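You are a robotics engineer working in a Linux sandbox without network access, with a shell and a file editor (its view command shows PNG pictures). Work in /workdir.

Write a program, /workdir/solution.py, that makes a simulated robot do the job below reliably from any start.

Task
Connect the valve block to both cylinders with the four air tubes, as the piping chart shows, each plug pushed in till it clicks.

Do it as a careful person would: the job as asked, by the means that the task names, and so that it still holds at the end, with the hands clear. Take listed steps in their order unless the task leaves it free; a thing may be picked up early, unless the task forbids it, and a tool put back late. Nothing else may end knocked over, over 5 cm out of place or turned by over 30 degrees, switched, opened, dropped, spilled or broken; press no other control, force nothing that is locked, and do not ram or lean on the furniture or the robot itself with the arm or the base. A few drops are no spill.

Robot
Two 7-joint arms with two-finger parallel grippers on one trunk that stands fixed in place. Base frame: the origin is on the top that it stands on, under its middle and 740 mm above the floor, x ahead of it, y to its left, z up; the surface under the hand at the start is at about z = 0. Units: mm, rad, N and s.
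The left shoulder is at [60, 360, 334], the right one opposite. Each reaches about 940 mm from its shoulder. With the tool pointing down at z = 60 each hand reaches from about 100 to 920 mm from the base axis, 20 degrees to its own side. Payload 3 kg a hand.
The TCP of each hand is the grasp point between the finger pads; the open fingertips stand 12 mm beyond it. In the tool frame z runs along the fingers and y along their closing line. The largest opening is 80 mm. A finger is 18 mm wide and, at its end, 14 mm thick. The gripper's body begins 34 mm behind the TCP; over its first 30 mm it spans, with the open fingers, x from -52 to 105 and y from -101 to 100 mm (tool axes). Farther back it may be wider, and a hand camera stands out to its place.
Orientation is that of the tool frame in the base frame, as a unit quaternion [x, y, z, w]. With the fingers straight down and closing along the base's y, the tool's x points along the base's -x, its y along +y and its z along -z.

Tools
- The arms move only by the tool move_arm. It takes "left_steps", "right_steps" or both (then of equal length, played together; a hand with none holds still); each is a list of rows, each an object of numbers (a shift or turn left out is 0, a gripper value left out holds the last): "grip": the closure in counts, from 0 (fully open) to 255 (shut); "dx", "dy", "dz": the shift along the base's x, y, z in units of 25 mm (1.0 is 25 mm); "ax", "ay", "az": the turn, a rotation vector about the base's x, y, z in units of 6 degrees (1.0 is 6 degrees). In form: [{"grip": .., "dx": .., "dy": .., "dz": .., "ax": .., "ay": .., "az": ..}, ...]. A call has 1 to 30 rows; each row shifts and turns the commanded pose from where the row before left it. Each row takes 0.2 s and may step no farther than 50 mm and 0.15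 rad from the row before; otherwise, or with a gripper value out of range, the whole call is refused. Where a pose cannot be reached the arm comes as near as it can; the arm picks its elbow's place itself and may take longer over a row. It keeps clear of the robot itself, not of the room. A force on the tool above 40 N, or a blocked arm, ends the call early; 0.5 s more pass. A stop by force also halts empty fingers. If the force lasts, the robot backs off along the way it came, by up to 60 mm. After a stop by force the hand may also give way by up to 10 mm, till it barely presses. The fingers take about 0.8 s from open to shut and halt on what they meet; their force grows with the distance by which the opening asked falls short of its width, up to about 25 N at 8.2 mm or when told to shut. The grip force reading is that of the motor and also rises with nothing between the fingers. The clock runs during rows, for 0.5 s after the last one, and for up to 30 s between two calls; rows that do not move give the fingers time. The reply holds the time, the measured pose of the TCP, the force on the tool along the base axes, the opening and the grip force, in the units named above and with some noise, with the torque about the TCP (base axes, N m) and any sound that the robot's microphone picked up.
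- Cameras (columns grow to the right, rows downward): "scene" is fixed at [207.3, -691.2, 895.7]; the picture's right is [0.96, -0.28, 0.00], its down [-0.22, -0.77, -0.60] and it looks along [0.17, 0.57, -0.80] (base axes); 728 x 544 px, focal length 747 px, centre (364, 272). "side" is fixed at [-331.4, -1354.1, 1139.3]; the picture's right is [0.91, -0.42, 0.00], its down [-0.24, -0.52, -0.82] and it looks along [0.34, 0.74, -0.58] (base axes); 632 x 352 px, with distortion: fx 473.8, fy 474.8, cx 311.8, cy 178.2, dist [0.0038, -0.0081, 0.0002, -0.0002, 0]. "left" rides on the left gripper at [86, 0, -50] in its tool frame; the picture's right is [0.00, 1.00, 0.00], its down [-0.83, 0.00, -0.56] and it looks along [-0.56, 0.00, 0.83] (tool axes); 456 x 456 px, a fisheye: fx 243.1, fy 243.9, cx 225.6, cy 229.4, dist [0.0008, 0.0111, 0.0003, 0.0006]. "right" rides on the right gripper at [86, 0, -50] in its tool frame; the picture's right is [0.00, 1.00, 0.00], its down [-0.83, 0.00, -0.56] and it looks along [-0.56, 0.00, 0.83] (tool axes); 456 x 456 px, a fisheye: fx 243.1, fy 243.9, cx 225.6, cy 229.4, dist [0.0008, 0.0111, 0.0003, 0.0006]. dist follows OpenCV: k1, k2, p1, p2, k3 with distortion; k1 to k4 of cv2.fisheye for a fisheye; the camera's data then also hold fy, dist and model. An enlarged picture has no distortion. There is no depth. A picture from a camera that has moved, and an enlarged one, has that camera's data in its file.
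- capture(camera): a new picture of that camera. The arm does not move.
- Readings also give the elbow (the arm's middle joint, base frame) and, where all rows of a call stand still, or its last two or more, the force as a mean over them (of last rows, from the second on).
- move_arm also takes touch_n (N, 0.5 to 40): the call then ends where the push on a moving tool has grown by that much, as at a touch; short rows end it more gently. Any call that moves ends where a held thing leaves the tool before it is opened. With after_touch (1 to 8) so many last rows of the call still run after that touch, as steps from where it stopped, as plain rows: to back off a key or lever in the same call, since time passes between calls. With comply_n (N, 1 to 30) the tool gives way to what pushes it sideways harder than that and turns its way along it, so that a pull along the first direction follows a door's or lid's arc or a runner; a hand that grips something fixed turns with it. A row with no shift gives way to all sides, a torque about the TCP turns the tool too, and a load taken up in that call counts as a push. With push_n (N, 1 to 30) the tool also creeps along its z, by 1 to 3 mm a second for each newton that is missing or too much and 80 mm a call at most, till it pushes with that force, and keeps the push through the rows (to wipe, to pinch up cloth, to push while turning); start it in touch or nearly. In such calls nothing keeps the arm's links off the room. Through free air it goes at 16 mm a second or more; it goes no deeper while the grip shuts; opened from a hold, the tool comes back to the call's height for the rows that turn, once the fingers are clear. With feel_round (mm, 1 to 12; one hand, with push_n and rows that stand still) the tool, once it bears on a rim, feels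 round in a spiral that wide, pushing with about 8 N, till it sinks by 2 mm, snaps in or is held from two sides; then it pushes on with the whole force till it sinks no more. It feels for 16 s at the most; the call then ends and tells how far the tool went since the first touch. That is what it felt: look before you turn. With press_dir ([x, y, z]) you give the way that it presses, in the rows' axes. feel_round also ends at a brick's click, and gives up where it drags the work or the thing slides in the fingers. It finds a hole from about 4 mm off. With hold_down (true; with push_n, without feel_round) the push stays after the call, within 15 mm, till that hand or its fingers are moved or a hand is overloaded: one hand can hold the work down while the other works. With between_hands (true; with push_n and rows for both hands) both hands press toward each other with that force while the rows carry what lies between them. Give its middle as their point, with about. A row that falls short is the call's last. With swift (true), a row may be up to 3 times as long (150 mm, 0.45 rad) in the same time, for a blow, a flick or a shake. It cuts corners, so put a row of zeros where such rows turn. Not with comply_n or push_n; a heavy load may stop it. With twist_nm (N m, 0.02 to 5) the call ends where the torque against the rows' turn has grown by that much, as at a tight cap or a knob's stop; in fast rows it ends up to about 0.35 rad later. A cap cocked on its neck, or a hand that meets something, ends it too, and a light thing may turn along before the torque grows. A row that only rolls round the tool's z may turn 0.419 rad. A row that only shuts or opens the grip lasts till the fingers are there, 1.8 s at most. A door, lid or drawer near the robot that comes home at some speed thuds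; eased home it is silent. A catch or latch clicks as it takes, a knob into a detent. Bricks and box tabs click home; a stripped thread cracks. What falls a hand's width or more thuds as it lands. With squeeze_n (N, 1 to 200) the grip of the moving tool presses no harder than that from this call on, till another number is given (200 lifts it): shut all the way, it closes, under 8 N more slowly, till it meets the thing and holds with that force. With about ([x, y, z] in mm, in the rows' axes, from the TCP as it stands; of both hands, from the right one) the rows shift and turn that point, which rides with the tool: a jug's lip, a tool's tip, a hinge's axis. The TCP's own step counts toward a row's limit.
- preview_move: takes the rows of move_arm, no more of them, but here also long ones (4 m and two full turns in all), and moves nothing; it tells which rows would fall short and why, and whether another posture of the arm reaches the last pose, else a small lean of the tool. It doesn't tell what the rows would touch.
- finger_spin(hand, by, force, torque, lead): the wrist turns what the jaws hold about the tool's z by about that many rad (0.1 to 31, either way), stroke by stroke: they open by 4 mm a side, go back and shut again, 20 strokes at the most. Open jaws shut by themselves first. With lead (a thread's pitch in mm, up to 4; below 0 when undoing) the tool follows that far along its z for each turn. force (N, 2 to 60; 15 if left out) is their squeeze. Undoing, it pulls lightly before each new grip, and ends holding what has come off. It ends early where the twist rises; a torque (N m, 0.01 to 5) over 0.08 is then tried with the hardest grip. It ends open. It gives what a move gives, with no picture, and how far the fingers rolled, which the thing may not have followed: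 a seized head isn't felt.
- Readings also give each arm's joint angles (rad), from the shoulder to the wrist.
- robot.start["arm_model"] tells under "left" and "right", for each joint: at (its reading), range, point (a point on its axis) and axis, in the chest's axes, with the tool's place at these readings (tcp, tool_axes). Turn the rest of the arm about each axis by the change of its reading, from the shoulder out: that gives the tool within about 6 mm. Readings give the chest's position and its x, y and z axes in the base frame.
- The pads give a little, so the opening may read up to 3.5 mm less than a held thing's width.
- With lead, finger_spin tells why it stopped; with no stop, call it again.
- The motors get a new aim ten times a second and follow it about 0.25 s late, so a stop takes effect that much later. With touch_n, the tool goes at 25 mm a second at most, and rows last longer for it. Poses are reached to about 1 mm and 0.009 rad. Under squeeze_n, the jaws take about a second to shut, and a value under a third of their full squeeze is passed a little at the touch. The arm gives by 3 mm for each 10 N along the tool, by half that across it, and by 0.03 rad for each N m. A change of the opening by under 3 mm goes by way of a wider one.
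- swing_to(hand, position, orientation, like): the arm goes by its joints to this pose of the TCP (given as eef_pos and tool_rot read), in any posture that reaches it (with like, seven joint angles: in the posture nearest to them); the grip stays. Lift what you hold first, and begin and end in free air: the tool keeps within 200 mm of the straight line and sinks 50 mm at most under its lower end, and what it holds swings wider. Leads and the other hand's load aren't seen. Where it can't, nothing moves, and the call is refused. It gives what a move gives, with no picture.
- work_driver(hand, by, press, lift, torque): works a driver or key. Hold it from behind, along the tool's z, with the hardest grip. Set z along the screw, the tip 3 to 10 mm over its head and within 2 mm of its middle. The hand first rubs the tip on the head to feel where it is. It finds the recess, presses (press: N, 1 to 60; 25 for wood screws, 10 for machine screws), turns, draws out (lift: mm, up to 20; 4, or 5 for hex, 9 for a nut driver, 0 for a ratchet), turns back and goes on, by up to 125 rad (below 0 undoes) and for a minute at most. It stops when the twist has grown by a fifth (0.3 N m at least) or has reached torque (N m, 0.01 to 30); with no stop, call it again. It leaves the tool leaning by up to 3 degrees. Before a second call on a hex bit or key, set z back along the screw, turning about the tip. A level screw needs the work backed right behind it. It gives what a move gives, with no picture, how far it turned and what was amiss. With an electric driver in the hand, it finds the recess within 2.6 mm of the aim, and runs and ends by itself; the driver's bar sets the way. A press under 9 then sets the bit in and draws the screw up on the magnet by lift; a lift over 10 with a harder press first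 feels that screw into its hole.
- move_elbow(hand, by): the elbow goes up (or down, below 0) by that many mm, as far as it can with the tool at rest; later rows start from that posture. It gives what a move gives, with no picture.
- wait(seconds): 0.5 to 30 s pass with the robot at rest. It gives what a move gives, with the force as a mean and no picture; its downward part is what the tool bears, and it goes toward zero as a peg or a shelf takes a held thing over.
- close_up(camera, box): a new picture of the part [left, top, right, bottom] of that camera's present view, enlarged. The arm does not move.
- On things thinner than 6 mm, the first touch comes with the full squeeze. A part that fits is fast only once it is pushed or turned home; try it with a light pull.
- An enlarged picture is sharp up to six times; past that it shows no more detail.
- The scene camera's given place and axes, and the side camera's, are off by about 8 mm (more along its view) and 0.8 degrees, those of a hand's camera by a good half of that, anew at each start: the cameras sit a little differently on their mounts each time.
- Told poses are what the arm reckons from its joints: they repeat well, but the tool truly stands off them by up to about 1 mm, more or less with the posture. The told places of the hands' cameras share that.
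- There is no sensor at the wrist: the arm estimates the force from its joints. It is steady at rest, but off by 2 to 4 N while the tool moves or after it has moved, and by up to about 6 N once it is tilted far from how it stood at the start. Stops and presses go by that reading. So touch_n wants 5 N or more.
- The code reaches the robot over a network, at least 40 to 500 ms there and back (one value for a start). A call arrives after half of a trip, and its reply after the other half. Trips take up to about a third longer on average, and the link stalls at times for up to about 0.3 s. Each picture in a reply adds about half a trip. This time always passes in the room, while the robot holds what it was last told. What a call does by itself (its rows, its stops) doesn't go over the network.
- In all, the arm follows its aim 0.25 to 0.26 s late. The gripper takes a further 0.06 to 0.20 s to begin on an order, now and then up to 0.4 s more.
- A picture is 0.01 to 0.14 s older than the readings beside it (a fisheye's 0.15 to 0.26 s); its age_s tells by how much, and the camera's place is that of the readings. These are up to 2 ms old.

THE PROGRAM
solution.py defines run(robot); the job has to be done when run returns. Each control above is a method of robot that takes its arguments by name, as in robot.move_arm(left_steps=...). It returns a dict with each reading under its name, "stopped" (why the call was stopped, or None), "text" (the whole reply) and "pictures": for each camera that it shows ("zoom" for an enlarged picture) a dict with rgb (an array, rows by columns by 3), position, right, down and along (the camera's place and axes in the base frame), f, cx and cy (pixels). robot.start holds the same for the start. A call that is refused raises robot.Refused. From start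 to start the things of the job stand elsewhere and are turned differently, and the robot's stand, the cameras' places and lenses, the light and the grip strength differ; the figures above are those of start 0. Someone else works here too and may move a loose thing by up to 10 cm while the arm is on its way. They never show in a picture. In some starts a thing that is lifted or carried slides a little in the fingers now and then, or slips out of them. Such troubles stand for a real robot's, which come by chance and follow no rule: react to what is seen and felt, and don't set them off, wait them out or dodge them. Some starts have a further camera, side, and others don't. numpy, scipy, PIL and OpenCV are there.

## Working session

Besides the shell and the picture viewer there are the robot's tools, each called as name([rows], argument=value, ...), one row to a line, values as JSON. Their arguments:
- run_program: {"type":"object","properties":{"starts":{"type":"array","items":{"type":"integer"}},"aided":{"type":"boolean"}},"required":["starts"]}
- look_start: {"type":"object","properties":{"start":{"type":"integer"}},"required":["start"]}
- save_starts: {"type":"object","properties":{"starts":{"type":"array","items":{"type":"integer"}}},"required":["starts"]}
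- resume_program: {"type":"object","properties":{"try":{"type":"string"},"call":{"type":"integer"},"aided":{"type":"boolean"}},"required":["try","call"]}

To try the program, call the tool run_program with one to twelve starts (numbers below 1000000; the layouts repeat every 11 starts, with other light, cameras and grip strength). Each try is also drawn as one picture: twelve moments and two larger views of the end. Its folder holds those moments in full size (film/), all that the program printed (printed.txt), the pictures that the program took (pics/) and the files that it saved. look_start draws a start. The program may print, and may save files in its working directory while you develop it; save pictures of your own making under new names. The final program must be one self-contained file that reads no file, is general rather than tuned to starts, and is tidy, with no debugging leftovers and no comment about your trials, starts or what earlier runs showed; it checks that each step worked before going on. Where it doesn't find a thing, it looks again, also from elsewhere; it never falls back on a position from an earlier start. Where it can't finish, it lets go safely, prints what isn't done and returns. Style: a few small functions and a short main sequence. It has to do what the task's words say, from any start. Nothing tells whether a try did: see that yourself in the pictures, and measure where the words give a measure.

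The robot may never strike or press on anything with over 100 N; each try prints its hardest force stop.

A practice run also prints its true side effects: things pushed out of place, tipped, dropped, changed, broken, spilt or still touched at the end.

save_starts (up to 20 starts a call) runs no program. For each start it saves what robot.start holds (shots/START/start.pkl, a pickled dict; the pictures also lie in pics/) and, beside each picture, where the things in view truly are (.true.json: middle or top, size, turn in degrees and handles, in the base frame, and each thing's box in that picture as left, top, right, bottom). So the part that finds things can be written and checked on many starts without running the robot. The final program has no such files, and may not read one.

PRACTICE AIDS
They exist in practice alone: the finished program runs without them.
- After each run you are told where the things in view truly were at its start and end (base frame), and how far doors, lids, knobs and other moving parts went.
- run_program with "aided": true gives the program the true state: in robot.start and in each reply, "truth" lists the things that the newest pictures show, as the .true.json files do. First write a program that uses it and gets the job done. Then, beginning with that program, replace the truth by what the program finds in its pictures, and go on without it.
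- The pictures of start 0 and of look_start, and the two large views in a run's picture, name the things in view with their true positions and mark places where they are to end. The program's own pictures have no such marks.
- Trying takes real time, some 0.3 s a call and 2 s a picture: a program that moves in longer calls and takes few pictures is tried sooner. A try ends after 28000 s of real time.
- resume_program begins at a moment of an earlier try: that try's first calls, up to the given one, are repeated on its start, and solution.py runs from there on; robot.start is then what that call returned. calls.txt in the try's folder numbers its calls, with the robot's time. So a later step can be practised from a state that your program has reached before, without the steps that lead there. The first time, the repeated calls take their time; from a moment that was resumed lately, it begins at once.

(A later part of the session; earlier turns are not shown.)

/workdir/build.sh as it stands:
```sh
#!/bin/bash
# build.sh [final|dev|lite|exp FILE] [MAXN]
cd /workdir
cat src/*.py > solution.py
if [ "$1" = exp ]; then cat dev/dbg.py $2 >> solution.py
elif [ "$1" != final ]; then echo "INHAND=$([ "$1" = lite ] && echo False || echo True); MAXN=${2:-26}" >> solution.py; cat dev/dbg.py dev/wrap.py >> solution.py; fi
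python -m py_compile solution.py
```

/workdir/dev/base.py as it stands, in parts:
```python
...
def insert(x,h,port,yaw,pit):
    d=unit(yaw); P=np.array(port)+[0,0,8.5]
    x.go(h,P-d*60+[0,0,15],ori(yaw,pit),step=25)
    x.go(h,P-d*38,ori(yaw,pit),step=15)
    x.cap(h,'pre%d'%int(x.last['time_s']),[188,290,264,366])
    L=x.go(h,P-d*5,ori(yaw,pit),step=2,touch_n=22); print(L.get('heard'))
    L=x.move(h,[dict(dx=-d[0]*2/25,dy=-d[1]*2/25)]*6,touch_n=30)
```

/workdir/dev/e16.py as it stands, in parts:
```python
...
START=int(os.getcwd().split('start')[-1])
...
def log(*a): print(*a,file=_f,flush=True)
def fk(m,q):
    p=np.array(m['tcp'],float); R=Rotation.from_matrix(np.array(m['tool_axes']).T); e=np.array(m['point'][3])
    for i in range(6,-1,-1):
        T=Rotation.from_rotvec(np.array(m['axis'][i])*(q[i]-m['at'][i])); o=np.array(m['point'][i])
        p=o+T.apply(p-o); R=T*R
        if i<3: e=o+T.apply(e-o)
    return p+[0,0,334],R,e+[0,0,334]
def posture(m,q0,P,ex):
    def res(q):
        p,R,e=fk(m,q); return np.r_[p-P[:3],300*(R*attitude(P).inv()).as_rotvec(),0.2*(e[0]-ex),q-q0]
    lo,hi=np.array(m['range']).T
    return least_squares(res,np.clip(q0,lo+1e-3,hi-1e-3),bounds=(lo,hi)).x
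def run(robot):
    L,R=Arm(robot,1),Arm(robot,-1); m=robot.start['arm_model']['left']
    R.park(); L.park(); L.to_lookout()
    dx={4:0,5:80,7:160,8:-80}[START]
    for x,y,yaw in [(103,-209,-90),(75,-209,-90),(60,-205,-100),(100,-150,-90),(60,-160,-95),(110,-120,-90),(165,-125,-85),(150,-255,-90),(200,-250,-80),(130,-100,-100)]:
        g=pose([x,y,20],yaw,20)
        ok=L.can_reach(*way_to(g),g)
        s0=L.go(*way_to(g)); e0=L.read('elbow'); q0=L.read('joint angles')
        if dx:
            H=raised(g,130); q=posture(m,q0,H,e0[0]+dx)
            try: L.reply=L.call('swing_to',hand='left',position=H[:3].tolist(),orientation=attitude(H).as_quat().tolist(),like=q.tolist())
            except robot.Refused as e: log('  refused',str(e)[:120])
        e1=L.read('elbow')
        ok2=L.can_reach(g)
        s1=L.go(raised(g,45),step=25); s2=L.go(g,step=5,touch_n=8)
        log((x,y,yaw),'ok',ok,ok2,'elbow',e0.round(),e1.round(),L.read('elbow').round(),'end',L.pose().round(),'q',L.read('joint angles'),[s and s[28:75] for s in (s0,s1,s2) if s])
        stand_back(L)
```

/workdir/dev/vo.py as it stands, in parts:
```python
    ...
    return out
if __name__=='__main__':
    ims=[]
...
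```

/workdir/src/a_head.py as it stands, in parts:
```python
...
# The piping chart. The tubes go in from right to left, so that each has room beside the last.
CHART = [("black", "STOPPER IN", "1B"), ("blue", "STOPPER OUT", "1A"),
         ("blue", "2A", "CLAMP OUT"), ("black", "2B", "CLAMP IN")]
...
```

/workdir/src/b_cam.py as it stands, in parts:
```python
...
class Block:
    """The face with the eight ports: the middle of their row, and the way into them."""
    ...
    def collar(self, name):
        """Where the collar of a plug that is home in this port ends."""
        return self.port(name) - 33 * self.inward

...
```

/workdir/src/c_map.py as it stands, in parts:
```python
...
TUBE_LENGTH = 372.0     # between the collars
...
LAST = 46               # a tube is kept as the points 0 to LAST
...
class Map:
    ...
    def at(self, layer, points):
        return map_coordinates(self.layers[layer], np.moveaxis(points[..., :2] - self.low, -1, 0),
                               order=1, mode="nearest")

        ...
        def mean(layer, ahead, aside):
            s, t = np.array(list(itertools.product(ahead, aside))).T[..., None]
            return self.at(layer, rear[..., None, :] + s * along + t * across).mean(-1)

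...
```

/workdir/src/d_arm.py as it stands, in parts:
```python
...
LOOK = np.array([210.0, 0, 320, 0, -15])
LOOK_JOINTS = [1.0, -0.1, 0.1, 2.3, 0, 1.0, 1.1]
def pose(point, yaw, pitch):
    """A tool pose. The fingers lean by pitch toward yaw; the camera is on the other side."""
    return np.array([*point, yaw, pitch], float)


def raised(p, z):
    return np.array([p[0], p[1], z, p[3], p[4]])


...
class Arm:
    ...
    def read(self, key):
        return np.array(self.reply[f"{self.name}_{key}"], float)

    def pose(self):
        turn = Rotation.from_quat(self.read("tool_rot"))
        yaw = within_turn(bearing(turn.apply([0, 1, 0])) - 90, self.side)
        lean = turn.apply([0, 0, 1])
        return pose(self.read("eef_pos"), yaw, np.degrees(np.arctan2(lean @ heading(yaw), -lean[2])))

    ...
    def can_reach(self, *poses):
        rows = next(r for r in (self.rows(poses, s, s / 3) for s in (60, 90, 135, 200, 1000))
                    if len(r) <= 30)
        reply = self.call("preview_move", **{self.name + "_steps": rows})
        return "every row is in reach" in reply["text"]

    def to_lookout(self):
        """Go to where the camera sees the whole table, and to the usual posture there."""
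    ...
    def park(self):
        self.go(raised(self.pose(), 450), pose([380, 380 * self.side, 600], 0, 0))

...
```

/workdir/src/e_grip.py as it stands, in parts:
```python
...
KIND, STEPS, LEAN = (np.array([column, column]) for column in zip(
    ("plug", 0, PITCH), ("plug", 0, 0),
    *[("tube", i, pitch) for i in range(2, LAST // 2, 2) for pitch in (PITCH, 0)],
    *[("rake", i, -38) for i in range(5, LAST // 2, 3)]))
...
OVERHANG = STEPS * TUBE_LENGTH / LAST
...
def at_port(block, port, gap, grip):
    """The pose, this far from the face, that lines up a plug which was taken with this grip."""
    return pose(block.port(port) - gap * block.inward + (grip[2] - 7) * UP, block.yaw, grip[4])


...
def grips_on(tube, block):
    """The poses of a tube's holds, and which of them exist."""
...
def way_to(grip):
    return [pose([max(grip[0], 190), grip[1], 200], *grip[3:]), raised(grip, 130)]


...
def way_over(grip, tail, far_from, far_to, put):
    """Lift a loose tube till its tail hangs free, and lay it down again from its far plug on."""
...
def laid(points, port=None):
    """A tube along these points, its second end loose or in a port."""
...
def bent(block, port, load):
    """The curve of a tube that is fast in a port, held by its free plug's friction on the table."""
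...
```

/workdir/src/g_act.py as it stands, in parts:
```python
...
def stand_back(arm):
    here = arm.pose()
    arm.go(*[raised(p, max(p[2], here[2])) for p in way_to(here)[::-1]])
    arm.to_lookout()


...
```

```bash
cd /workdir && for s in 4 5 7 8; do echo == $s; cut -c1-230 runs/023_start$s/log.txt | sed 's/  */ /g; s/\. / /g; s/\.\]/]/g'; done
```

```text
== 4
(103, -209, -90) ok True True elbow [ 85 182 607] [ 85 182 607] [ 96 109 540] end [ 103 -209 20 -90 20] q [ 1.43 0.63 0.01 2.28 -0.33 -0.12 0.19] []
(75, -209, -90) ok True True elbow [ 95 183 606] [ 95 183 606] [ 82 107 540] end [ 76 -210 20 -90 20] q [ 1.5 0.63 -0.05 2.26 -0.55 -0.12 0.45] []
(60, -205, -100) ok True True elbow [116 185 604] [116 185 604] [106 110 539] end [ 60 -205 20 -100 20] q [ 1.36 0.64 0.08 2.26 -0.66 -0.11 0.33] []
(100, -150, -90) ok True True elbow [ 94 216 625] [ 94 216 625] [ 95 193 613] end [ 99 -150 105 -90 20] q [ 1.3 0.29 0.13 2.56 -0.26 -0.05 0.11] [": the arm was blocked (arm near the robot's bod", ": the ar
(60, -160, -95) ok True True elbow [112 209 619] [112 209 619] [ 68 116 551] end [ 60 -160 19 -95 20] q [ 1.6 0.59 -0.18 2.38 -0.78 -0.24 0.6 ] []
(110, -120, -90) ok True True elbow [ 92 232 633] [ 92 232 633] [ 96 185 608] end [ 115 -121 82 -90 20] q [ 1.32 0.32 0.1 2.63 -0.1 -0.16 -0.05] [": the arm was blocked (arm near the robot's bod", ": the ar
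(165, -125, -85) ok True True elbow [ 92 224 629] [ 92 224 629] [140 139 561] end [ 166 -125 21 -85 20] q [ 1.13 0.56 0.26 2.52 0.3 -0.27 -0.45] []
(150, -255, -90) ok False False elbow [122 173 595] [122 173 595] [122 172 594] end [ 163 -255 150 -90 20] q [ 1.15 0.4 0.24 2.19 -0.06 0.23 -0.16] []
(200, -250, -80) ok False False elbow [130 162 584] [130 162 584] [132 151 575] end [ 200 -250 110 -80 20] q [ 1.19 0.49 0.13 2.17 -0.19 0.14 0.09] []
(130, -100, -100) ok True True elbow [ 66 237 636] [ 66 237 636] [ 72 134 570] end [ 130 -100 20 -100 20] q [ 1.49 0.51 0.07 2.31 2.05 0.04 -2.24] []
== 5
(103, -209, -90) ok True True elbow [ 90 183 607] [166 191 593] [158 117 529] end [ 103 -209 20 -90 20] q [ 1.12 0.68 0.2 2.13 -1.3 0.02 0.99] []
(75, -209, -90) ok True True elbow [ 94 182 606] [176 190 588] [180 122 522] end [ 75 -210 20 -90 20] q [ 0.98 0.72 0.41 2.11 -1.49 0.15 1.15] []
(60, -205, -100) ok True True elbow [116 185 604] [191 192 582] [191 124 518] end [ 60 -205 20 -100 20] q [ 0.93 0.74 0.47 2.13 -1.46 0.14 0.93] []
(100, -150, -90) ok True True elbow [ 99 217 625] [175 227 609] [210 152 536] end [ 100 -150 20 -90 20] q [ 0.79 0.67 0.49 2.24 -1.82 0.16 1.37] []
(60, -160, -95) ok True True elbow [111 210 619] [185 217 599] [214 146 527] end [ 60 -160 21 -95 20] q [ 0.77 0.72 0.6 2.23 -1.76 0.23 1.24] []
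(110, -120, -90) ok True True elbow [ 92 234 634] [176 246 617] [236 176 539] end [ 110 -120 20 -90 20] q [ 0.62 0.68 0.61 2.32 -1.94 0.21 1.41] []
(165, -125, -85) ok True True elbow [ 91 225 630] [168 244 620] [203 159 548] end [ 165 -125 20 -85 20] q [ 0.86 0.61 0.28 2.24 -1.91 0.02 1.49] []
 refused it found no way there; nothing moved
(150, -255, -90) ok False False elbow [117 172 595] [117 172 595] [117 172 595] end [ 162 -255 151 -90 20] q [ 1.19 0.39 0.21 2.19 -0.05 0.22 -0.16] []
(200, -250, -80) ok False False elbow [134 164 584] [210 185 565] [212 173 555] end [ 200 -250 108 -80 20] q [ 0.7 0.61 0.58 2.09 -0.94 0.29 0.62] []
(130, -100, -100) ok True True elbow [ 66 238 637] [144 254 631] [140 145 567] end [ 130 -100 20 -100 20] q [ 1.18 0.52 0.11 2.6 -0.37 -0.31 -0.12] []
== 7
(103, -209, -90) ok True True elbow [ 90 182 607] [243 208 558] [260 155 491] end [ 103 -208 21 -90 20] q [ 0.6 0.87 0.75 2.11 -1.66 0.37 1.07] []
(75, -209, -90) ok True True elbow [ 96 183 606] [248 202 550] [263 151 482] end [ 75 -209 21 -90 20] q [ 0.59 0.92 0.82 2.12 -1.7 0.46 1.13] []
(60, -205, -100) ok True True elbow [117 185 604] [269 206 533] [278 156 467] end [ 60 -205 20 -100 20] q [ 0.54 0.98 0.88 2.13 -1.7 0.47 0.92] []
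(100, -150, -90) ok True True elbow [ 93 215 625] [245 245 578] [282 188 501] end [ 100 -150 21 -90 20] q [ 0.44 0.85 0.84 2.28 -1.85 0.42 1.22] []
(60, -160, -95) ok True True elbow [118 227 627] [269 234 551] [288 178 480] end [ 60 -161 20 -95 20] q [ 0.45 0.94 0.92 2.26 -1.84 0.5 1.14] ["): the arm was blocked (arm near the robot's bo"]
(110, -120, -90) ok True True elbow [ 92 232 633] [244 268 588] [292 208 507] end [ 109 -120 20 -90 20] q [ 0.35 0.83 0.87 2.35 -1.92 0.42 1.24] []
(165, -125, -85) ok True True elbow [ 91 225 630] [243 274 591] [296 219 511] end [ 165 -125 20 -85 20] q [ 0.32 0.81 0.8 2.31 -1.89 0.36 1.23] []
 refused it found no way there; nothing moved
(150, -255, -90) ok False False elbow [117 173 595] [117 173 595] [118 172 594] end [ 163 -255 150 -90 20] q [ 1.19 0.4 0.21 2.19 -0.05 0.23 -0.16] []
(200, -250, -80) ok False False elbow [101 234 632] [258 202 540] [260 193 531] end [ 200 -250 111 -80 20] q [ 0.45 0.74 0.85 2.06 -1.21 0.45 0.75] []
(130, -100, -100) ok True True elbow [ 66 238 637] [218 276 607] [277 209 526] end [ 130 -101 21 -100 20] q [ 0.4 0.74 0.73 2.36 -1.92 0.22 1.08] []
== 8
(103, -209, -90) ok True True elbow [ 85 182 607] [ 14 177 601] [ 46 104 536] end [ 103 -208 20 -90 20] q [ 1.62 0.65 0.03 2.17 1.12 -0.04 -1.06] []
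 refused it found no way there; nothing moved
(75, -209, -90) ok True True elbow [ 95 183 606] [ 95 183 606] [ 89 114 547] end [ 75 -210 31 -90 20] q [ 1.46 0.6 -0.01 2.27 -0.55 -0.1 0.44] [": the arm was blocked (arm near the robot's bod"]
 refused it found no way there; nothing moved
(60, -205, -100) ok True True elbow [114 184 604] [114 184 604] [111 136 566] end [ 60 -206 61 -100 20] q [ 1.29 0.53 0.17 2.31 -0.58 -0.04 0.26] [": the arm was blocked (arm near the robot's bod", ": the ar
(100, -150, -90) ok True True elbow [ 97 216 625] [ 26 209 622] [ 8 122 551] end [ 99 -150 20 -90 20] q [ 1.84 0.59 -0.17 2.22 1.81 0.05 -1.66] []
 refused it found no way there; nothing moved
(60, -160, -95) ok True True elbow [110 209 619] [110 209 619] [ 67 117 552] end [ 60 -160 20 -95 20] q [ 1.6 0.59 -0.17 2.39 -0.75 -0.23 0.59] []
(110, -120, -90) ok True False elbow [ 92 232 633] [ 20 224 628] [ 14 182 604] end [ 110 -119 86 -90 20] q [ 1.96 0.35 -0.29 2.45 1.48 0.06 -1.35] []
(165, -125, -85) ok True True elbow [ 91 225 630] [ 21 212 622] [ -2 124 551] end [ 164 -125 20 -85 20] q [ 1.97 0.61 -0.43 2.28 1.88 0.18 -1.69] []
 refused it found no way there; nothing moved
(150, -255, -90) ok False False elbow [121 174 596] [121 174 596] [121 173 594] end [ 163 -255 150 -90 20] q [ 1.16 0.4 0.23 2.19 -0.09 0.22 -0.13] []
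 refused it found no way there; nothing moved
(200, -250, -80) ok False False elbow [ 96 244 637] [ 96 244 637] [144 123 542] end [ 200 -246 52 -79 19] q [ 1.2 0.63 0.1 2.13 -0.36 0.06 0.25] []
(130, -100, -100) ok True True elbow [ 66 237 636] [ -0 234 629] [-26 142 562] end [ 131 -100 21 -100 20] q [ 2.13 0.57 -0.55 2.38 1.91 0.32 -1.91] []
```

```bash
cd /workdir && cat > dev/sim.py <<'E'
"""My own rough physics model of the tubes, for offline trials."""
import mujoco, numpy as np
from scipy.spatial.transform import Rotation as Rot
N=20; SEG=0.372/N
def quat(R): q=R.as_quat(); return np.r_[q[3],q[:3]]
class Sim:
    def __init__(s,n=4,mid=-40,EI=1.0e-3,mp=0.014,mt=0.0075,mu=0.6,mut=0.6,damp=0.04,fl=0.0,dt=0.003):
        k=EI/SEG; X=''
        for t in range(n):
            def plug(sg,tag): return f'<geom type="cylinder" fromto="0 0 0 {sg*.012} 0 0" size=".0065" mass="{mp*.15}" friction="{mu}"/><geom type="cylinder" fromto="{sg*.012} 0 0 {sg*.032} 0 0" size=".0075" mass="{mp*.75}" friction="{mu}"/><geom type="capsule" fromto="{sg*.032} 0 0 {sg*.045} 0 0" size=".003" mass="{mp*.1}" friction="{mu}"/>'
            X+=f'<body name="t{t}_0" pos="0 0 {1+t}"><freejoint/>{plug(-1,0)}'
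            for i in range(1,N+2):
                kk=k*(2 if i in(1,N+1) else 1)
                X+=f'<body name="t{t}_{i}" pos="{0 if i==1 else SEG} 0 0"><joint type="ball" stiffness="{kk}" damping="{kk*damp}" armature="1e-6" frictionloss="{fl}"/>'
                X+=plug(1,1) if i==N+1 else f'<geom type="capsule" fromto="0 0 0 {SEG} 0 0" size=".003" mass="{mt/N}" friction="{mut}"/>'
            X+='</body>'*(N+2)
        m=mid/1000
        W=''.join(f'<weld name="w{t}_{j}" body1="{b}" body2="t{t}_{i}" active="false" solref="0.008 1" solimp="0.995 0.999 0.001" torquescale="0.1"/>' for t in range(n) for j,(b,i) in enumerate((('hand',0),('world',0),('world',N+1))))
        s.m=mujoco.MjModel.from_xml_string(f'''<mujoco><option timestep="{dt}" integrator="implicitfast" cone="elliptic" impratio="3" iterations="30" tolerance="1e-6"/>
<default><geom solref="0.008 1" friction="0.1"/></default><worldbody><geom type="plane" size="2 2 1"/>
<geom type="box" pos=".36 {m} .015" size=".035 .25 .015"/><geom type="box" pos=".39 {m} .05" size=".035 .25 .03"/><geom type="box" pos=".36 {m} .003" size=".044 .255 .003"/>
<geom type="cylinder" pos="0 0 .04" size=".047 .04"/><geom type="cylinder" pos=".04 .36 .1" size=".085 .1"/><geom type="cylinder" pos=".04 -.36 .1" size=".085 .1"/>
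<body name="hand" mocap="true" pos="0 0 3"/><body name="rake" mocap="true" pos="0 0 4"><geom type="box" pos="0 0 -.008" size=".009 .014 .02" friction="0.8"/></body>{X}</worldbody><equality>{W}</equality></mujoco>''')
        s.d=mujoco.MjData(s.m); s.n=n; s.dt=dt; s.at=None; s.held=None; s.film=None
        s.b=np.array([[s.m.body(f't{t}_{i}').id for i in range(N+2)] for t in range(n)])
        s.ports=[[None,None] for t in range(n)]
    def put(s,t,points,z=8):
        """Lay a tube along points (mm) from collar to collar."""
        P=np.asarray(points,float)[:,:2]; a=np.r_[0,np.linalg.norm(np.diff(P,axis=0),axis=1).cumsum()]
        Q=np.stack([np.interp(np.linspace(0,a[-1],N+1),a,c) for c in P.T],-1); D=np.diff(Q,axis=0)
        y=np.unwrap(np.arctan2(D[:,1],D[:,0])); y=np.convolve(np.r_[y[0],y[0],y,y[-1],y[-1]],np.ones(5)/5,'valid'); y=np.r_[y[0],y,y[-1]]
        o=s.m.jnt_qposadr[s.m.body_jntadr[s.b[t,0]]]
        s.d.qpos[o:o+3]=[*Q[0]/1000,z/1000]; s.d.qpos[o+3:o+7]=quat(Rot.from_euler('z',y[0]))
        for i in range(N+1): s.d.qpos[o+7+4*i:o+11+4*i]=quat(Rot.from_euler('z',y[i+1]-y[i]))
        mujoco.mj_forward(s.m,s.d)
    def wait(s,T): mujoco.mj_step(s.m,s.d,int(T/s.dt))
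    def points(s,t): return s.d.xpos[s.b[t,1:]]*1000
    def end(s,t,e):
        b=s.b[t,-1 if e else 0]; v=s.d.xmat[b].reshape(3,3)[:,0]*(1 if e else -1)
        return s.d.xpos[b]*1000,np.degrees(np.arctan2(v[1],v[0])),np.degrees(np.arcsin(v[2]))
    def weld(s,t,j,body,frame):
        e=s.m.equality(f'w{t}_{j}').id; s.m.eq_obj2id[e]=body
        R=Rot.from_matrix(s.d.xmat[frame].reshape(3,3)); B=Rot.from_matrix(s.d.xmat[body].reshape(3,3))
        s.m.eq_data[e,:3]=0; s.m.eq_data[e,3:6]=R.inv().apply(s.d.xpos[body]-s.d.xpos[frame]); s.m.eq_data[e,6:10]=quat(R.inv()*B)
        s.d.eq_active[e]=1; return e
    def hand(s,p,k=0):
        s.at=np.array(p,float); s.d.mocap_pos[k]=s.at[:3]/1000
        a,b=np.radians(s.at[3])/2,np.radians(180-s.at[4])/2
        s.d.mocap_quat[k]=[np.cos(a)*np.cos(b),-np.sin(a)*np.sin(b),np.cos(a)*np.sin(b),np.sin(a)*np.cos(b)]
    def grab(s,t,p):
        s.hand(p); mujoco.mj_forward(s.m,s.d)
        c=s.d.xipos[s.b[t]]*1000; i=np.linalg.norm(c[:,:2]-p[:2],axis=1).argmin()
        s.held=(t,i,s.weld(t,0,s.b[t,i],s.m.body('hand').id)); s.lag=s.at.copy()
    def go(s,*poses,step=18,k=0):
        """Rows of 0.2 s like the robot's, followed with a lag."""
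        aim=s.at.copy(); sub=5
        for goal in list(poses)+[poses[-1]]*3:
            d=goal-aim; n=int(max(np.linalg.norm(d[:3])/step,np.linalg.norm(d[3:])/min(8,2+step/5)))+1
            m=int(n*0.2/s.dt/sub)
            for p in np.linspace(aim,goal,m+1)[1:]:
                s.hand(s.at+(p-s.at)*min(1,s.dt*sub/0.1),k); mujoco.mj_step(s.m,s.d,sub)
            aim=np.array(goal,float)
            if s.film is not None: s.film.append((s.at.copy(),[s.points(t) for t in range(s.n)]))
    def release(s,port=None):
        t,i,e=s.held
        if port: s.weld(t,1+(i>0),s.b[t,i],0); s.ports[t][int(i>0)]=port
        s.d.eq_active[e]=0; s.held=None; s.wait(1.0)
    def rake(s,a,b):
        s.hand([*a[:2],60,*a[3:]],1); s.go(a,step=15,k=1); s.go(b,step=8,k=1); s.hand([0,0,4000,0,0],1); s.wait(0.3)
E
cat > dev/t_sim1.py <<'E'
import glob,sys,time,re,pickle
exec(''.join(open(f).read() for f in sorted(glob.glob('dev/src22/[a-f]*.py'))))
sys.path.insert(0,'dev'); from sim import *
np.set_printoptions(precision=0,suppress=True,linewidth=160)
block=Block([325,-40,45,0])
# (ends before: near, far), grip, steps from the end, asked near, asked far or port, got far
R=[(((228,-118),(205,252)),(221,-87,16,-77,20),4,(205,-196),(200,175),(209,174)),
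(((149,-232),(151,139)),(150,-153,13,-100,0),10,(100,-196),(159,171),(187,167)),
(((127,219),(30,-139)),(108,142,13,76,0),10,(120,196),(160,-173),(166,-171)),
(((210,176),(204,-194)),(206,113,13,88,0),8,(60,196),(200,-148),(217,-142)),
(((96,-193),(187,167)),(93,-205,16,-107,20),0,(60,-196),(100,173),(144,165)),
(((185,201),(166,-167)),(179,138,13,83,0),8,(60,196),(130,-169),(156,-162)),
(((132,221),(171,-147)),(130,232,16,103,20),0,(100,196),(100,-176),(101,-174)),
(((104,-178),(167,186)),(110,-132,13,-93,0),6,(100,-196),(100,176),(115,174)),
(((100,206),(202,-150)),(119,145,13,106,0),8,(120,196),(130,-175),(155,-174)),
(((182,176),(309,-170)),(190,163,13,117,0),2,(175,196),(199,-175),(171,-176)),
(((133,-249),(59,112)),(120,-154,13,-86,0),12,(120,-196),(99,175),(144,175)),
(((185,-203),(156,166)),(183,-157,13,-92,0),6,(60,-196),(100,173),(110,175)),
(((177,-317),(277,41)),(195,-258,16,-110,20),8,(175,-196),(130,173),(130,178)),
(((217,-142),(62,194)),(222,-153,16,-66,20),0,'STOPPER IN',5.25,(164,39)),
(((136,-191),(153,178)),(136,-203,16,-94,20),0,'STOPPER IN',4.25,(157,53)),
(((118,-194),(140,168)),(118,-206,16,-94,20),0,'STOPPER IN',5.25,(179,31)),
(((60,-194),(144,166)),(59,-205,16,-99,20),0,'STOPPER OUT',4.25,(165,128)),
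(((61,-193),(105,175)),(59,-205,16,-101,20),0,'STOPPER OUT',5.25,(198,114)),
(((102,-197),(114,174)),(102,-209,16,-89,20),0,'2A',2.25,(53,186)),
(((102,-193),(125,171)),(102,-205,16,-94,20),0,'2B',3.75,(149,164))]
def trial(r,**kw):
    (a,b),g,n,near,far,got=r
    S=Sim(1,**kw); P=np.linspace(a,b,47); S.put(0,P); S.wait(0.5)
    tube=laid(np.c_[P,0*P[:,0]]); grips,_=grips_on(tube,block); h=np.flatnonzero((STEPS[0]==n)&(LEAN[0]==g[4])&(KIND[0]!='rake'))[0]
    grip=grips[0,h]; port=near if isinstance(near,str) else None
    after=bent(block,port,far) if port else laid(np.c_[np.linspace(near,far,47),np.zeros(47)])
    put=at_port(block,port,48,grip) if port else grips_on(after,block)[0][0,h]+[0,0,4,0,0]
    way=way_over(grip,TUBE_LENGTH+55-OVERHANG[0,h],tube.points[LAST],after.ends[0 if port else 1],put)
    S.grab(0,grip); S.go(*way[:-1]); S.go(way[-1],step=5)
    if port: S.go(at_port(block,port,21.5,grip),step=3)
    S.release(port); return S.end(0,1)[0][:2]
def hang(**kw):
    S=Sim(1,**kw); S.put(0,[(200,-200),(200,172)]); S.wait(.3); S.grab(0,pose([200,-211.5,16],-90,20)); S.go(pose([200,-50,600],-90,20)); S.wait(4)
    p,_,_=S.end(0,1); return p[1]+50,600-p[2]+48
if __name__=='__main__':
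  for a in sys.argv[1:]:
    kw=eval('dict(%s)'%a); t=time.time(); print(a,'hang',np.array(hang(**kw)),'(121,383)')
    E=np.array([trial(r,**kw)-r[5] for r in R]); print('  x err',E[:,0]); print('  y err',E[:,1],'rms',np.sqrt((E**2).mean(0)),'%.0fs'%(time.time()-t))
E
cp -r src dev/src22; export OMP_NUM_THREADS=1; (python dev/t_sim1.py "" "mu=0.3,mut=0.3" > /tmp/o1 2>&1 & python dev/t_sim1.py "mu=0.9,mut=0.9" "mu=0.6,damp=0.2" > /tmp/o2 2>&1; wait; cat /tmp/o1 /tmp/o2)
```

```text
 hang [ 89. 405.] (121,383)
  x err [-14. -29.  -6. -17. -42. -28.   0. -17. -24.  51. -40. -11.   2.  44. -38.  10. -17.  20. -48. -52.]
  y err [  2.   4.  -3.  -7.   7.  -8.  -0.   2.  -2.   5.   2.  -1.  -5.  -5. -73.  34. -23. -10. -52. -42.] rms [30. 24.] 42s
mu=0.3,mut=0.3 hang [ 90. 405.] (121,383)
  x err [ -6. -24.   0. -15. -49. -23.  -5. -18. -25.  38. -36. -11.  -2.  33. -68.   9. -23.   5. -45. -72.]
  y err [  2.   4.  -2.  -6.   9.  -7.  -2.   2.  -2.   2.   2.  -1.  -5.  13. -11.  33. -13.  10. -22.   6.] rms [33. 11.] 40s
mu=0.9,mut=0.9 hang [ 90. 405.] (121,383)
  x err [ 26. -51. -21.  11. -10.   9.  37.  17.   2.  67. -61.  31.  20.  46. -37.  11. -15.  21. -16. -52.]
  y err [-17.   7.  -2.  13. -28.   4.  30. -29.   5.  33.  -2. -42.  -7.  -5. -67.  33. -23.  -9. -89. -40.] rms [34. 33.] 41s
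mu=0.6,damp=0.2 hang [ 87. 406.] (121,383)
  x err [ -4. -27.  -4. -16. -27. -25.  14. -10. -25.  32. -38.  -3.  -0.  30. -32.  10. -25.   4. -26. -45.]
  y err [  2.   4.  -3.  -6.   6.  -8.  -2.   2.  -2.   3.   1.  -2.  -5. -10. -62.  17. -26. -10. -57. -30.] rms [24. 22.] 43s
```

```bash
cd /workdir && export OMP_NUM_THREADS=1; (python dev/t_sim1.py "EI=2e-3,mu=0.5,mut=0.5,damp=0.1" "EI=2e-3,mu=0.8,mut=0.8,damp=0.1" "EI=2e-3,mu=0.8,mut=0.8,damp=0.03" > /tmp/o1 2>&1 & python dev/t_sim1.py "EI=2e-3,mu=0.6,mut=0.6,damp=0.1,fl=0.001" "EI=2e-3,mu=0.6,mut=0.6,damp=0.05,mp=0.008,mt=0.02" "EI=1.6e-3,mu=0.6,mut=0.6,damp=0.1,fl=0.003" > /tmp/o2 2>&1; wait; cat /tmp/o1 /tmp/o2)
```

```text
EI=2e-3,mu=0.5,mut=0.5,damp=0.1 hang [102. 404.] (121,383)
  x err [-10. -24.   0. -13. -43. -19.  -1. -14. -24.  23. -31.  -3.  -4.  29. -55.  11. -20.   3. -52. -58.]
  y err [  2.   4.  -2.  -5.   9.  -6.  -2.   2.  -2.   2.   2.  -2.  -5.  38.  -0.  49.  19.  37. -25.  20.] rms [28. 18.] 35s
EI=2e-3,mu=0.8,mut=0.8,damp=0.1 hang [101. 405.] (121,383)
  x err [ -9. -26.  -1. -17. -44. -25.  -1. -16. -26.  13. -34.  -6.  -3.  39. -28.  16. -17.  12. -36. -40.]
  y err [  2.   4.  -2.  -7.   9.  -8.  -2.   2.  -2.   4.   2.  -1.  -5.  19. -43.  38.  14.  20. -46.  -3.] rms [24. 18.] 25s
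EI=2e-3,mu=0.8,mut=0.8,damp=0.03 hang [ 92. 406.] (121,383)
  x err [ -7. -26.  -1. -17. -44. -24.  -1. -16. -26.  19. -34.  -6.  -3.  42. -31.  12. -16.  17. -55. -43.]
  y err [  2.   4.  -2.  -7.   9.  -8.  -2.   2.  -2.   5.   2.  -2.  -5.  22. -50.  42.  22.  22. -49. -10.] rms [27. 21.] 30s
EI=2e-3,mu=0.6,mut=0.6,damp=0.1,fl=0.001 hang [101. 404.] (121,383)
  x err [-10. -25.  -1. -15. -43. -22.  -1. -15. -25.  21. -33.  -6.  -4.  36. -48.  15. -18.  10. -49. -49.]
  y err [  2.   4.  -2.  -6.   9.  -7.  -2.   2.  -2.   3.   2.  -2.  -5.  26. -11.  40.  16.  25. -25.  11.] rms [27. 15.] 38s
EI=2e-3,mu=0.6,mut=0.6,damp=0.05,mp=0.008,mt=0.02 hang [ 65. 417.] (121,383)
  x err [ -4. -11.   9. -11. -39. -18.   2. -13. -20.  29. -21.   1.   1.  -6. -64.  -5. -58. -34. -65. -77.]
  y err [  2.   1.  -1.  -4.   8.  -6.  -2.   2.  -2.   3.   1.  -3.  -5.  35.  -5.  48.  -1.  34. -43.  11.] rms [34. 19.] 30s
EI=1.6e-3,mu=0.6,mut=0.6,damp=0.1,fl=0.003 hang [ 96. 405.] (121,383)
  x err [ -9. -26.  -2. -16. -44. -24.  -1. -15. -26.  26. -35.  -8.  -3.  36. -36.  15. -18.  10. -42. -44.]
  y err [  2.   4.  -2.  -6.   9.  -7.  -2.   2.  -2.   3.   2.  -1.  -5.  12. -41.  30.   6.  13. -37. -13.] rms [26. 15.] 27s
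```

```bash
cd /workdir && sed -i 's/solimp="0.995 0.999 0.001" torquescale="0.1"/solimp="0.9999 0.9999 0.001" torquescale="1"/' dev/sim.py && export OMP_NUM_THREADS=1; (python dev/t_sim1.py "EI=1.3e-3,mu=0.6,mut=0.6,damp=0.1" "EI=1.3e-3,mu=0.6,mut=0.6,damp=0.5" "EI=1.3e-3,mu=0.6,mut=0.6,damp=1.5" > /tmp/o1 2>&1 & python dev/t_sim1.py "EI=1.3e-3,mu=1,mut=1,damp=0.5" "EI=1.3e-3,mu=0.35,mut=0.35,damp=0.5" "EI=1.3e-3,mu=1,mut=1,damp=0.1" > /tmp/o2 2>&1; wait; cat /tmp/o1 /tmp/o2)
```

```text
WARNING: Nan, Inf or huge value in QACC at DOF 0. The simulation is unstable. Time = 6.5520.

WARNING: Nan, Inf or huge value in QACC at DOF 23. The simulation is unstable. Time = 8.6970.

WARNING: Nan, Inf or huge value in QACC at DOF 0. The simulation is unstable. Time = 8.5020.

WARNING: Nan, Inf or huge value in QACC at DOF 3. The simulation is unstable. Time = 3.7860.

WARNING: Nan, Inf or huge value in QACC at DOF 0. The simulation is unstable. Time = 4.8330.

WARNING: Nan, Inf or huge value in QACC at DOF 3. The simulation is unstable. Time = 4.1520.

WARNING: Nan, Inf or huge value in QACC at DOF 18. The simulation is unstable. Time = 7.0740.

WARNING: Nan, Inf or huge value in QACC at DOF 0. The simulation is unstable. Time = 4.0860.

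WARNING: Nan, Inf or huge value in QACC at DOF 1. The simulation is unstable. Time = 2.5770.

WARNING: Nan, Inf or huge value in QACC at DOF 0. The simulation is unstable. Time = 2.6400.

WARNING: Nan, Inf or huge value in QACC at DOF 0. The simulation is unstable. Time = 3.6330.

WARNING: Nan, Inf or huge value in QACC at DOF 3. The simulation is unstable. Time = 3.6120.

WARNING: Nan, Inf or huge value in QACC at DOF 3. The simulation is unstable. Time = 2.7930.

WARNING: Nan, Inf or huge value in QACC at DOF 0. The simulation is unstable. Time = 2.5830.

WARNING: Nan, Inf or huge value in QACC at DOF 1. The simulation is unstable. Time = 4.1340.

WARNING: Nan, Inf or huge value in QACC at DOF 5. The simulation is unstable. Time = 2.9550.

WARNING: Nan, Inf or huge value in QACC at DOF 4. The simulation is unstable. Time = 3.1440.

WARNING: Nan, Inf or huge value in QACC at DOF 0. The simulation is unstable. Time = 2.9040.

WARNING: Nan, Inf or huge value in QACC at DOF 0. The simulation is unstable. Time = 3.7110.

WARNING: Nan, Inf or huge value in QACC at DOF 0. The simulation is unstable. Time = 2.5440.

WARNING: Nan, Inf or huge value in QACC at DOF 0. The simulation is unstable. Time = 2.4240.

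WARNING: Nan, Inf or huge value in QACC at DOF 0. The simulation is unstable. Time = 2.9820.

WARNING: Nan, Inf or huge value in QACC at DOF 3. The simulation is unstable. Time = 12.3720.

WARNING: Nan, Inf or huge value in QACC at DOF 16. The simulation is unstable. Time = 3.0030.

WARNING: Nan, Inf or huge value in QACC at DOF 6. The simulation is unstable. Time = 12.4320.

WARNING: Nan, Inf or huge value in QACC at DOF 0. The simulation is unstable. Time = 2.9250.

WARNING: Nan, Inf or huge value in QACC at DOF 12. The simulation is unstable. Time = 2.9400.

WARNING: Nan, Inf or huge value in QACC at DOF 61. The simulation is unstable. Time = 2.6070.

WARNING: Nan, Inf or huge value in QACC at DOF 27. The simulation is unstable. Time = 2.5350.

WARNING: Nan, Inf or huge value in QACC at DOF 0. The simulation is unstable. Time = 2.9700.

WARNING: Nan, Inf or huge value in QACC at DOF 2. The simulation is unstable. Time = 2.7330.

WARNING: Nan, Inf or huge value in QACC at DOF 34. The simulation is unstable. Time = 11.4720.

WARNING: Nan, Inf or huge value in QACC at DOF 3. The simulation is unstable. Time = 10.5360.

WARNING: Nan, Inf or huge value in QACC at DOF 4. The simulation is unstable. Time = 11.4030.

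WARNING: Nan, Inf or huge value in QACC at DOF 3. The simulation is unstable. Time = 11.8410.

WARNING: Nan, Inf or huge value in QACC at DOF 3. The simulation is unstable. Time = 10.3200.

WARNING: Nan, Inf or huge value in QACC at DOF 3. The simulation is unstable. Time = 9.8640.

WARNING: Nan, Inf or huge value in QACC at DOF 4. The simulation is unstable. Time = 12.2220.

EI=1.3e-3,mu=0.6,mut=0.6,damp=0.1 hang [135. 381.] (121,383)
  x err [144. -27.  -5. 136. -43. 197.  -0. 238. 198.  35. -26. 243. 223.  39.  -7.  26. -23.  -8. -23. -37.]
  y err [-175.    4.   -3.  141.    8.  161.   -2. -175.  173.    4.    1. -176. -179.    9.    4.   18.  -22.   -3.  -35.    8.] rms [121. 101.] 36s
EI=1.3e-3,mu=0.6,mut=0.6,damp=0.5 hang [128. 383.] (121,383)
  x err [139. 161. 182. 131. -38. 192.   2. 233. 193. 177. 204. 238. 218.  38. -16.  23. -27.   2. -25. -41.]
  y err [-174. -167.  171.  142.    8.  162.   -2. -174.  174.  176. -175. -175. -178.   11.   -1.   19.   -5.    7.   -8.   17.] rms [143. 126.] 29s
EI=1.3e-3,mu=0.6,mut=0.6,damp=1.5 hang [128. 383.] (121,383)
  x err [126. 148. 169. 118. 191. 179. 234. 220. 180. 164. 191. 225. 205. 171. 178. 156. 170. 137. 282. 186.]
  y err [-173. -166.  172.  143. -164.  163.  175. -173.  175.  177. -174. -174. -177.  -38.  -52.  -30. -127. -113. -185. -163.] rms [185. 153.] 30s
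WARNING: Nan, Inf or huge value in QACC at DOF 3. The simulation is unstable. Time = 4.1700.

WARNING: Nan, Inf or huge value in QACC at DOF 3. The simulation is unstable. Time = 2.5740.

WARNING: Nan, Inf or huge value in QACC at DOF 3. The simulation is unstable. Time = 2.5740.

WARNING: Nan, Inf or huge value in QACC at DOF 3. The simulation is unstable. Time = 3.6060.

WARNING: Nan, Inf or huge value in QACC at DOF 0. The simulation is unstable. Time = 3.6420.

WARNING: Nan, Inf or huge value in QACC at DOF 0. The simulation is unstable. Time = 2.7570.

WARNING: Nan, Inf or huge value in QACC at DOF 4. The simulation is unstable. Time = 2.5620.

WARNING: Nan, Inf or huge value in QACC at DOF 1. The simulation is unstable. Time = 3.0840.

WARNING: Nan, Inf or huge value in QACC at DOF 2. The simulation is unstable. Time = 3.1500.

WARNING: Nan, Inf or huge value in QACC at DOF 0. The simulation is unstable. Time = 3.1500.

WARNING: Nan, Inf or huge value in QACC at DOF 0. The simulation is unstable. Time = 2.9070.

WARNING: Nan, Inf or huge value in QACC at DOF 0. The simulation is unstable. Time = 4.5090.

WARNING: Nan, Inf or huge value in QACC at DOF 0. The simulation is unstable. Time = 2.6940.

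WARNING: Nan, Inf or huge value in QACC at DOF 3. The simulation is unstable. Time = 2.5710.

WARNING: Nan, Inf or huge value in QACC at DOF 0. The simulation is unstable. Time = 3.8190.

WARNING: Nan, Inf or huge value in QACC at DOF 0. The simulation is unstable. Time = 3.9540.

WARNING: Nan, Inf or huge value in QACC at DOF 2. The simulation is unstable. Time = 2.7300.

WARNING: Nan, Inf or huge value in QACC at DOF 0. The simulation is unstable. Time = 2.5230.

WARNING: Nan, Inf or huge value in QACC at DOF 3. The simulation is unstable. Time = 7.4100.

WARNING: Nan, Inf or huge value in QACC at DOF 3. The simulation is unstable. Time = 2.7270.

WARNING: Nan, Inf or huge value in QACC at DOF 1. The simulation is unstable. Time = 3.1440.

WARNING: Nan, Inf or huge value in QACC at DOF 3. The simulation is unstable. Time = 2.8920.

WARNING: Nan, Inf or huge value in QACC at DOF 3. The simulation is unstable. Time = 16.0620.

WARNING: Nan, Inf or huge value in QACC at DOF 31. The simulation is unstable. Time = 6.6090.

WARNING: Nan, Inf or huge value in QACC at DOF 3. The simulation is unstable. Time = 8.6520.

WARNING: Nan, Inf or huge value in QACC at DOF 1. The simulation is unstable. Time = 9.2130.

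WARNING: Nan, Inf or huge value in QACC at DOF 0. The simulation is unstable. Time = 3.3000.

WARNING: Nan, Inf or huge value in QACC at DOF 0. The simulation is unstable. Time = 4.9140.

WARNING: Nan, Inf or huge value in QACC at DOF 0. The simulation is unstable. Time = 4.5000.

WARNING: Nan, Inf or huge value in QACC at DOF 14. The simulation is unstable. Time = 7.3530.

EI=1.3e-3,mu=1,mut=1,damp=0.5 hang [128. 383.] (121,383)
  x err [143. 165. 186. 135. -39. 196.  -0. 237. 197. 181. 208. 242. 222.  38. -11.  24. -22.   3. -24. -33.]
  y err [-174. -167.  171.  142.    8.  162.   -2. -174.  174.  176. -175. -175. -178.   11.   -3.   19.   -5.    7.   -5.   17.] rms [146. 126.] 38s
EI=1.3e-3,mu=0.35,mut=0.35,damp=0.5 hang [128. 383.] (121,383)
  x err [125. 147. 168. 117. -37. 178.   2. 219. 179. 163. 190. 224. 204.  32. -55.  17. -67.  -2. 281. -71.]
  y err [-174. -167.  171.  142.    8.  162.   -2. -173.  174.  176. -175. -175. -177.   10.  -14.   18.  -19.    6. -186.    2.] rms [148. 133.] 25s
EI=1.3e-3,mu=1,mut=1,damp=0.1 hang [135. 381.] (121,383)
  x err [146. -28.  -6. 138. -46. 199.  -4. 240. 200.  45. -40. 245. 225.  39.  -7.  26. -23.  -7. -22. -37.]
  y err [-175.    4.   -3.  141.    5.  161.   -0. -175.  173.    8.    2. -176. -179.    8.    4.   18.  -21.   -4.  -36.    8.] rms [122. 101.] 26s
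```

```bash
cd /workdir && python - <<'E'
s=open('dev/sim.py').read()
s=s.replace('solref="0.008 1" solimp="0.9999 0.9999 0.001" torquescale="1"','solref="0.015 1" solimp="0.99 0.99 0.001" torquescale="1"')
s=s.replace("        s.d.eq_active[e]=1; return e","""        s.heavy(body,True); s.d.eq_active[e]=1; return e
    def heavy(s,body,on):
        s.m.body_mass[body]=0.3 if on else s.mass[body]; s.m.body_inertia[body]=3e-3 if on else s.inertia[body]
        s.m.body_invweight0[body]=[3.3,330] if on else s.invw[body]""")
s=s.replace("        s.ports=[[None","        s.mass,s.inertia,s.invw=s.m.body_mass.copy(),s.m.body_inertia.copy(),s.m.body_invweight0.copy()\n        s.ports=[[None")
s=s.replace("        if port: s.weld(","        s.heavy(s.b[t,i],False)\n        if port: s.weld(")
s=s.replace("N=20;","mujoco.set_mju_user_warning(lambda m:None)\nN=20;")
open('dev/sim.py','w').write(s)
E
export OMP_NUM_THREADS=1; (python dev/t_sim1.py "EI=1.15e-3,mu=0.6,mut=0.6,damp=0.1" "EI=1.15e-3,mu=0.6,mut=0.6,damp=0.5" "EI=1.15e-3,mu=0.6,mut=0.6,damp=1.5" > /tmp/o1 2>&1 & python dev/t_sim1.py "EI=1.15e-3,mu=1,mut=1,damp=0.5" "EI=1.15e-3,mu=0.35,mut=0.35,damp=0.5" "EI=1.15e-3,mu=1,mut=1,damp=0.1" > /tmp/o2 2>&1; wait; cat /tmp/o1 /tmp/o2 | grep -v -e WARN -e '^$'); rm -f MUJOCO_LOG.TXT
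```

```text
EI=1.15e-3,mu=0.6,mut=0.6,damp=0.1 hang [123. 385.] (121,383)
  x err [ -9. -27.  -5. -16. -44. -23.  -1. -14. -24.  40. -25.  -7.   0.  30.  -7.  15. -28. -15. -21. -36.]
  y err [  2.   4.  -3.  -6.   9.  -7.  -2.   2.  -2.   4.   1.  -1.  -5.   0.   3.   6. -22.  -6. -33.  10.] rms [23. 10.] 22s
EI=1.15e-3,mu=0.6,mut=0.6,damp=0.5 hang [121. 386.] (121,383)
  x err [ -9. -27.  -5. -15. -38. -19.   2. -10. -23.  11. -24.  -2.   0.  35. -10.  20. -18.   0. -19. -33.]
  y err [  2.   4.  -3.  -6.   8.  -6.  -2.   2.  -2.   3.   1.  -2.  -5.   6.  -9.  14. -15.   1. -37.   8.] rms [20. 10.] 21s
EI=1.15e-3,mu=0.6,mut=0.6,damp=1.5 hang [120. 386.] (121,383)
  x err [ -9. -30.  -9. -16. -32. -20.   7. -11. -25.   6. -23.   3.  -1.  34. -13.  18. -21.  -1. -20. -35.]
  y err [  2.   5.  -3.  -6.   7.  -7.  -2.   2.  -2.   3.   1.  -3.  -5.   4. -16.  12. -19.   1. -36.   1.] rms [20. 11.] 22s
EI=1.15e-3,mu=1,mut=1,damp=0.5 hang [121. 386.] (121,383)
  x err [-10. -25.  -2. -14. -39. -18.   1. -11. -23.  12. -31.  -1.   0.  36.  -9.  21. -17.   1. -19. -33.]
  y err [  2.   4.  -2.  -6.   8.  -6.  -2.   2.  -2.  19.   1.  -3.  -5.   6.  -9.  13. -14.   1. -37.   8.] rms [20. 11.] 22s
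EI=1.15e-3,mu=0.35,mut=0.35,damp=0.5 hang [121. 386.] (121,383)
  x err [ -9. -26.  -5. -13. -37. -19.   2. -10. -22.  20. -22.  -3.   0.  35. -12.  19. -19.  -1. -28. -34.]
  y err [  2.   4.  -3.  -5.   8.  -6.  -2.   2.  -2.   2.   1.  -2.  -5.   6. -11.  13. -16.   1. -22.   6.] rms [20.  8.] 23s
EI=1.15e-3,mu=1,mut=1,damp=0.1 hang [123. 385.] (121,383)
  x err [ -6. -29.  -6. -20. -46. -29.  -7. -15. -29.  47. -39.  -8.  -1.  31.  -7.  15. -28. -15. -20. -36.]
  y err [  2.   4.  -3.  -8.   6.  -8.  -0.   2.  -2.  15.   1.  -2.  -5.  -0.   3.   6. -22.  -6. -34.  10.] rms [26. 11.] 25s
```

```bash
cd /workdir && python - <<'E'
s=open('dev/e16.py').read()
s=s[:s.index('def run(robot)')]+'''def run(robot):
    L,R=Arm(robot,1),Arm(robot,-1); m=robot.start['arm_model']['left']
    R.park(); L.park()
    q=np.array(LOOK_JOINTS); ex={4:140,5:200,7:250,8:300}[START]
    for e in np.linspace(100,ex,5): q=posture(m,q,LOOK,e)
    LOOK_JOINTS[:]=q.tolist(); log('look',q,fk(m,q)[2].round())
    L.to_lookout(); log(L.read('joint angles'),L.read('elbow'))
    for g in [(103,-209,20,-90,20),(60,-160,20,-95,20),(110,-120,20,-90,20),(130,-100,20,-100,20),(200,-200,20,-65,20),(140,-215,20,-115,20),(60,-200,20,-110,0),
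              (165,40,20,-80,20),(200,40,20,-65,20),(165,70,20,-80,20),(157,98,20,-98,0),(155,80,20,-96,0),(120,60,20,-96,0),
              (277,120,75,0,20),(277,160,75,0,20),(277,-236,75,0,20),(277,-336,75,0,0),(270,-120,35,-180,-38),(270,-20,35,-180,-38)]:
        g=np.array(g,float)
        ok=L.can_reach(*way_to(g),g)
        s0=L.go(*way_to(g))
        s1=L.go(raised(g,g[2]+25),step=25); s2=L.go(g,step=5,touch_n=8); d=L.pose()-g
        log(g.astype(int),'' if ok else 'NO','OK' if abs(d).max()<2 else d.round(),L.read('elbow').round(),L.read('joint angles')[3:].round(1),*[s[28:55] for s in (s0,s1,s2) if s])
        stand_back(L)
'''
open('dev/e17.py','w').write(s)
E
./build.sh exp dev/e17.py && echo ok
```

```text
ok
```

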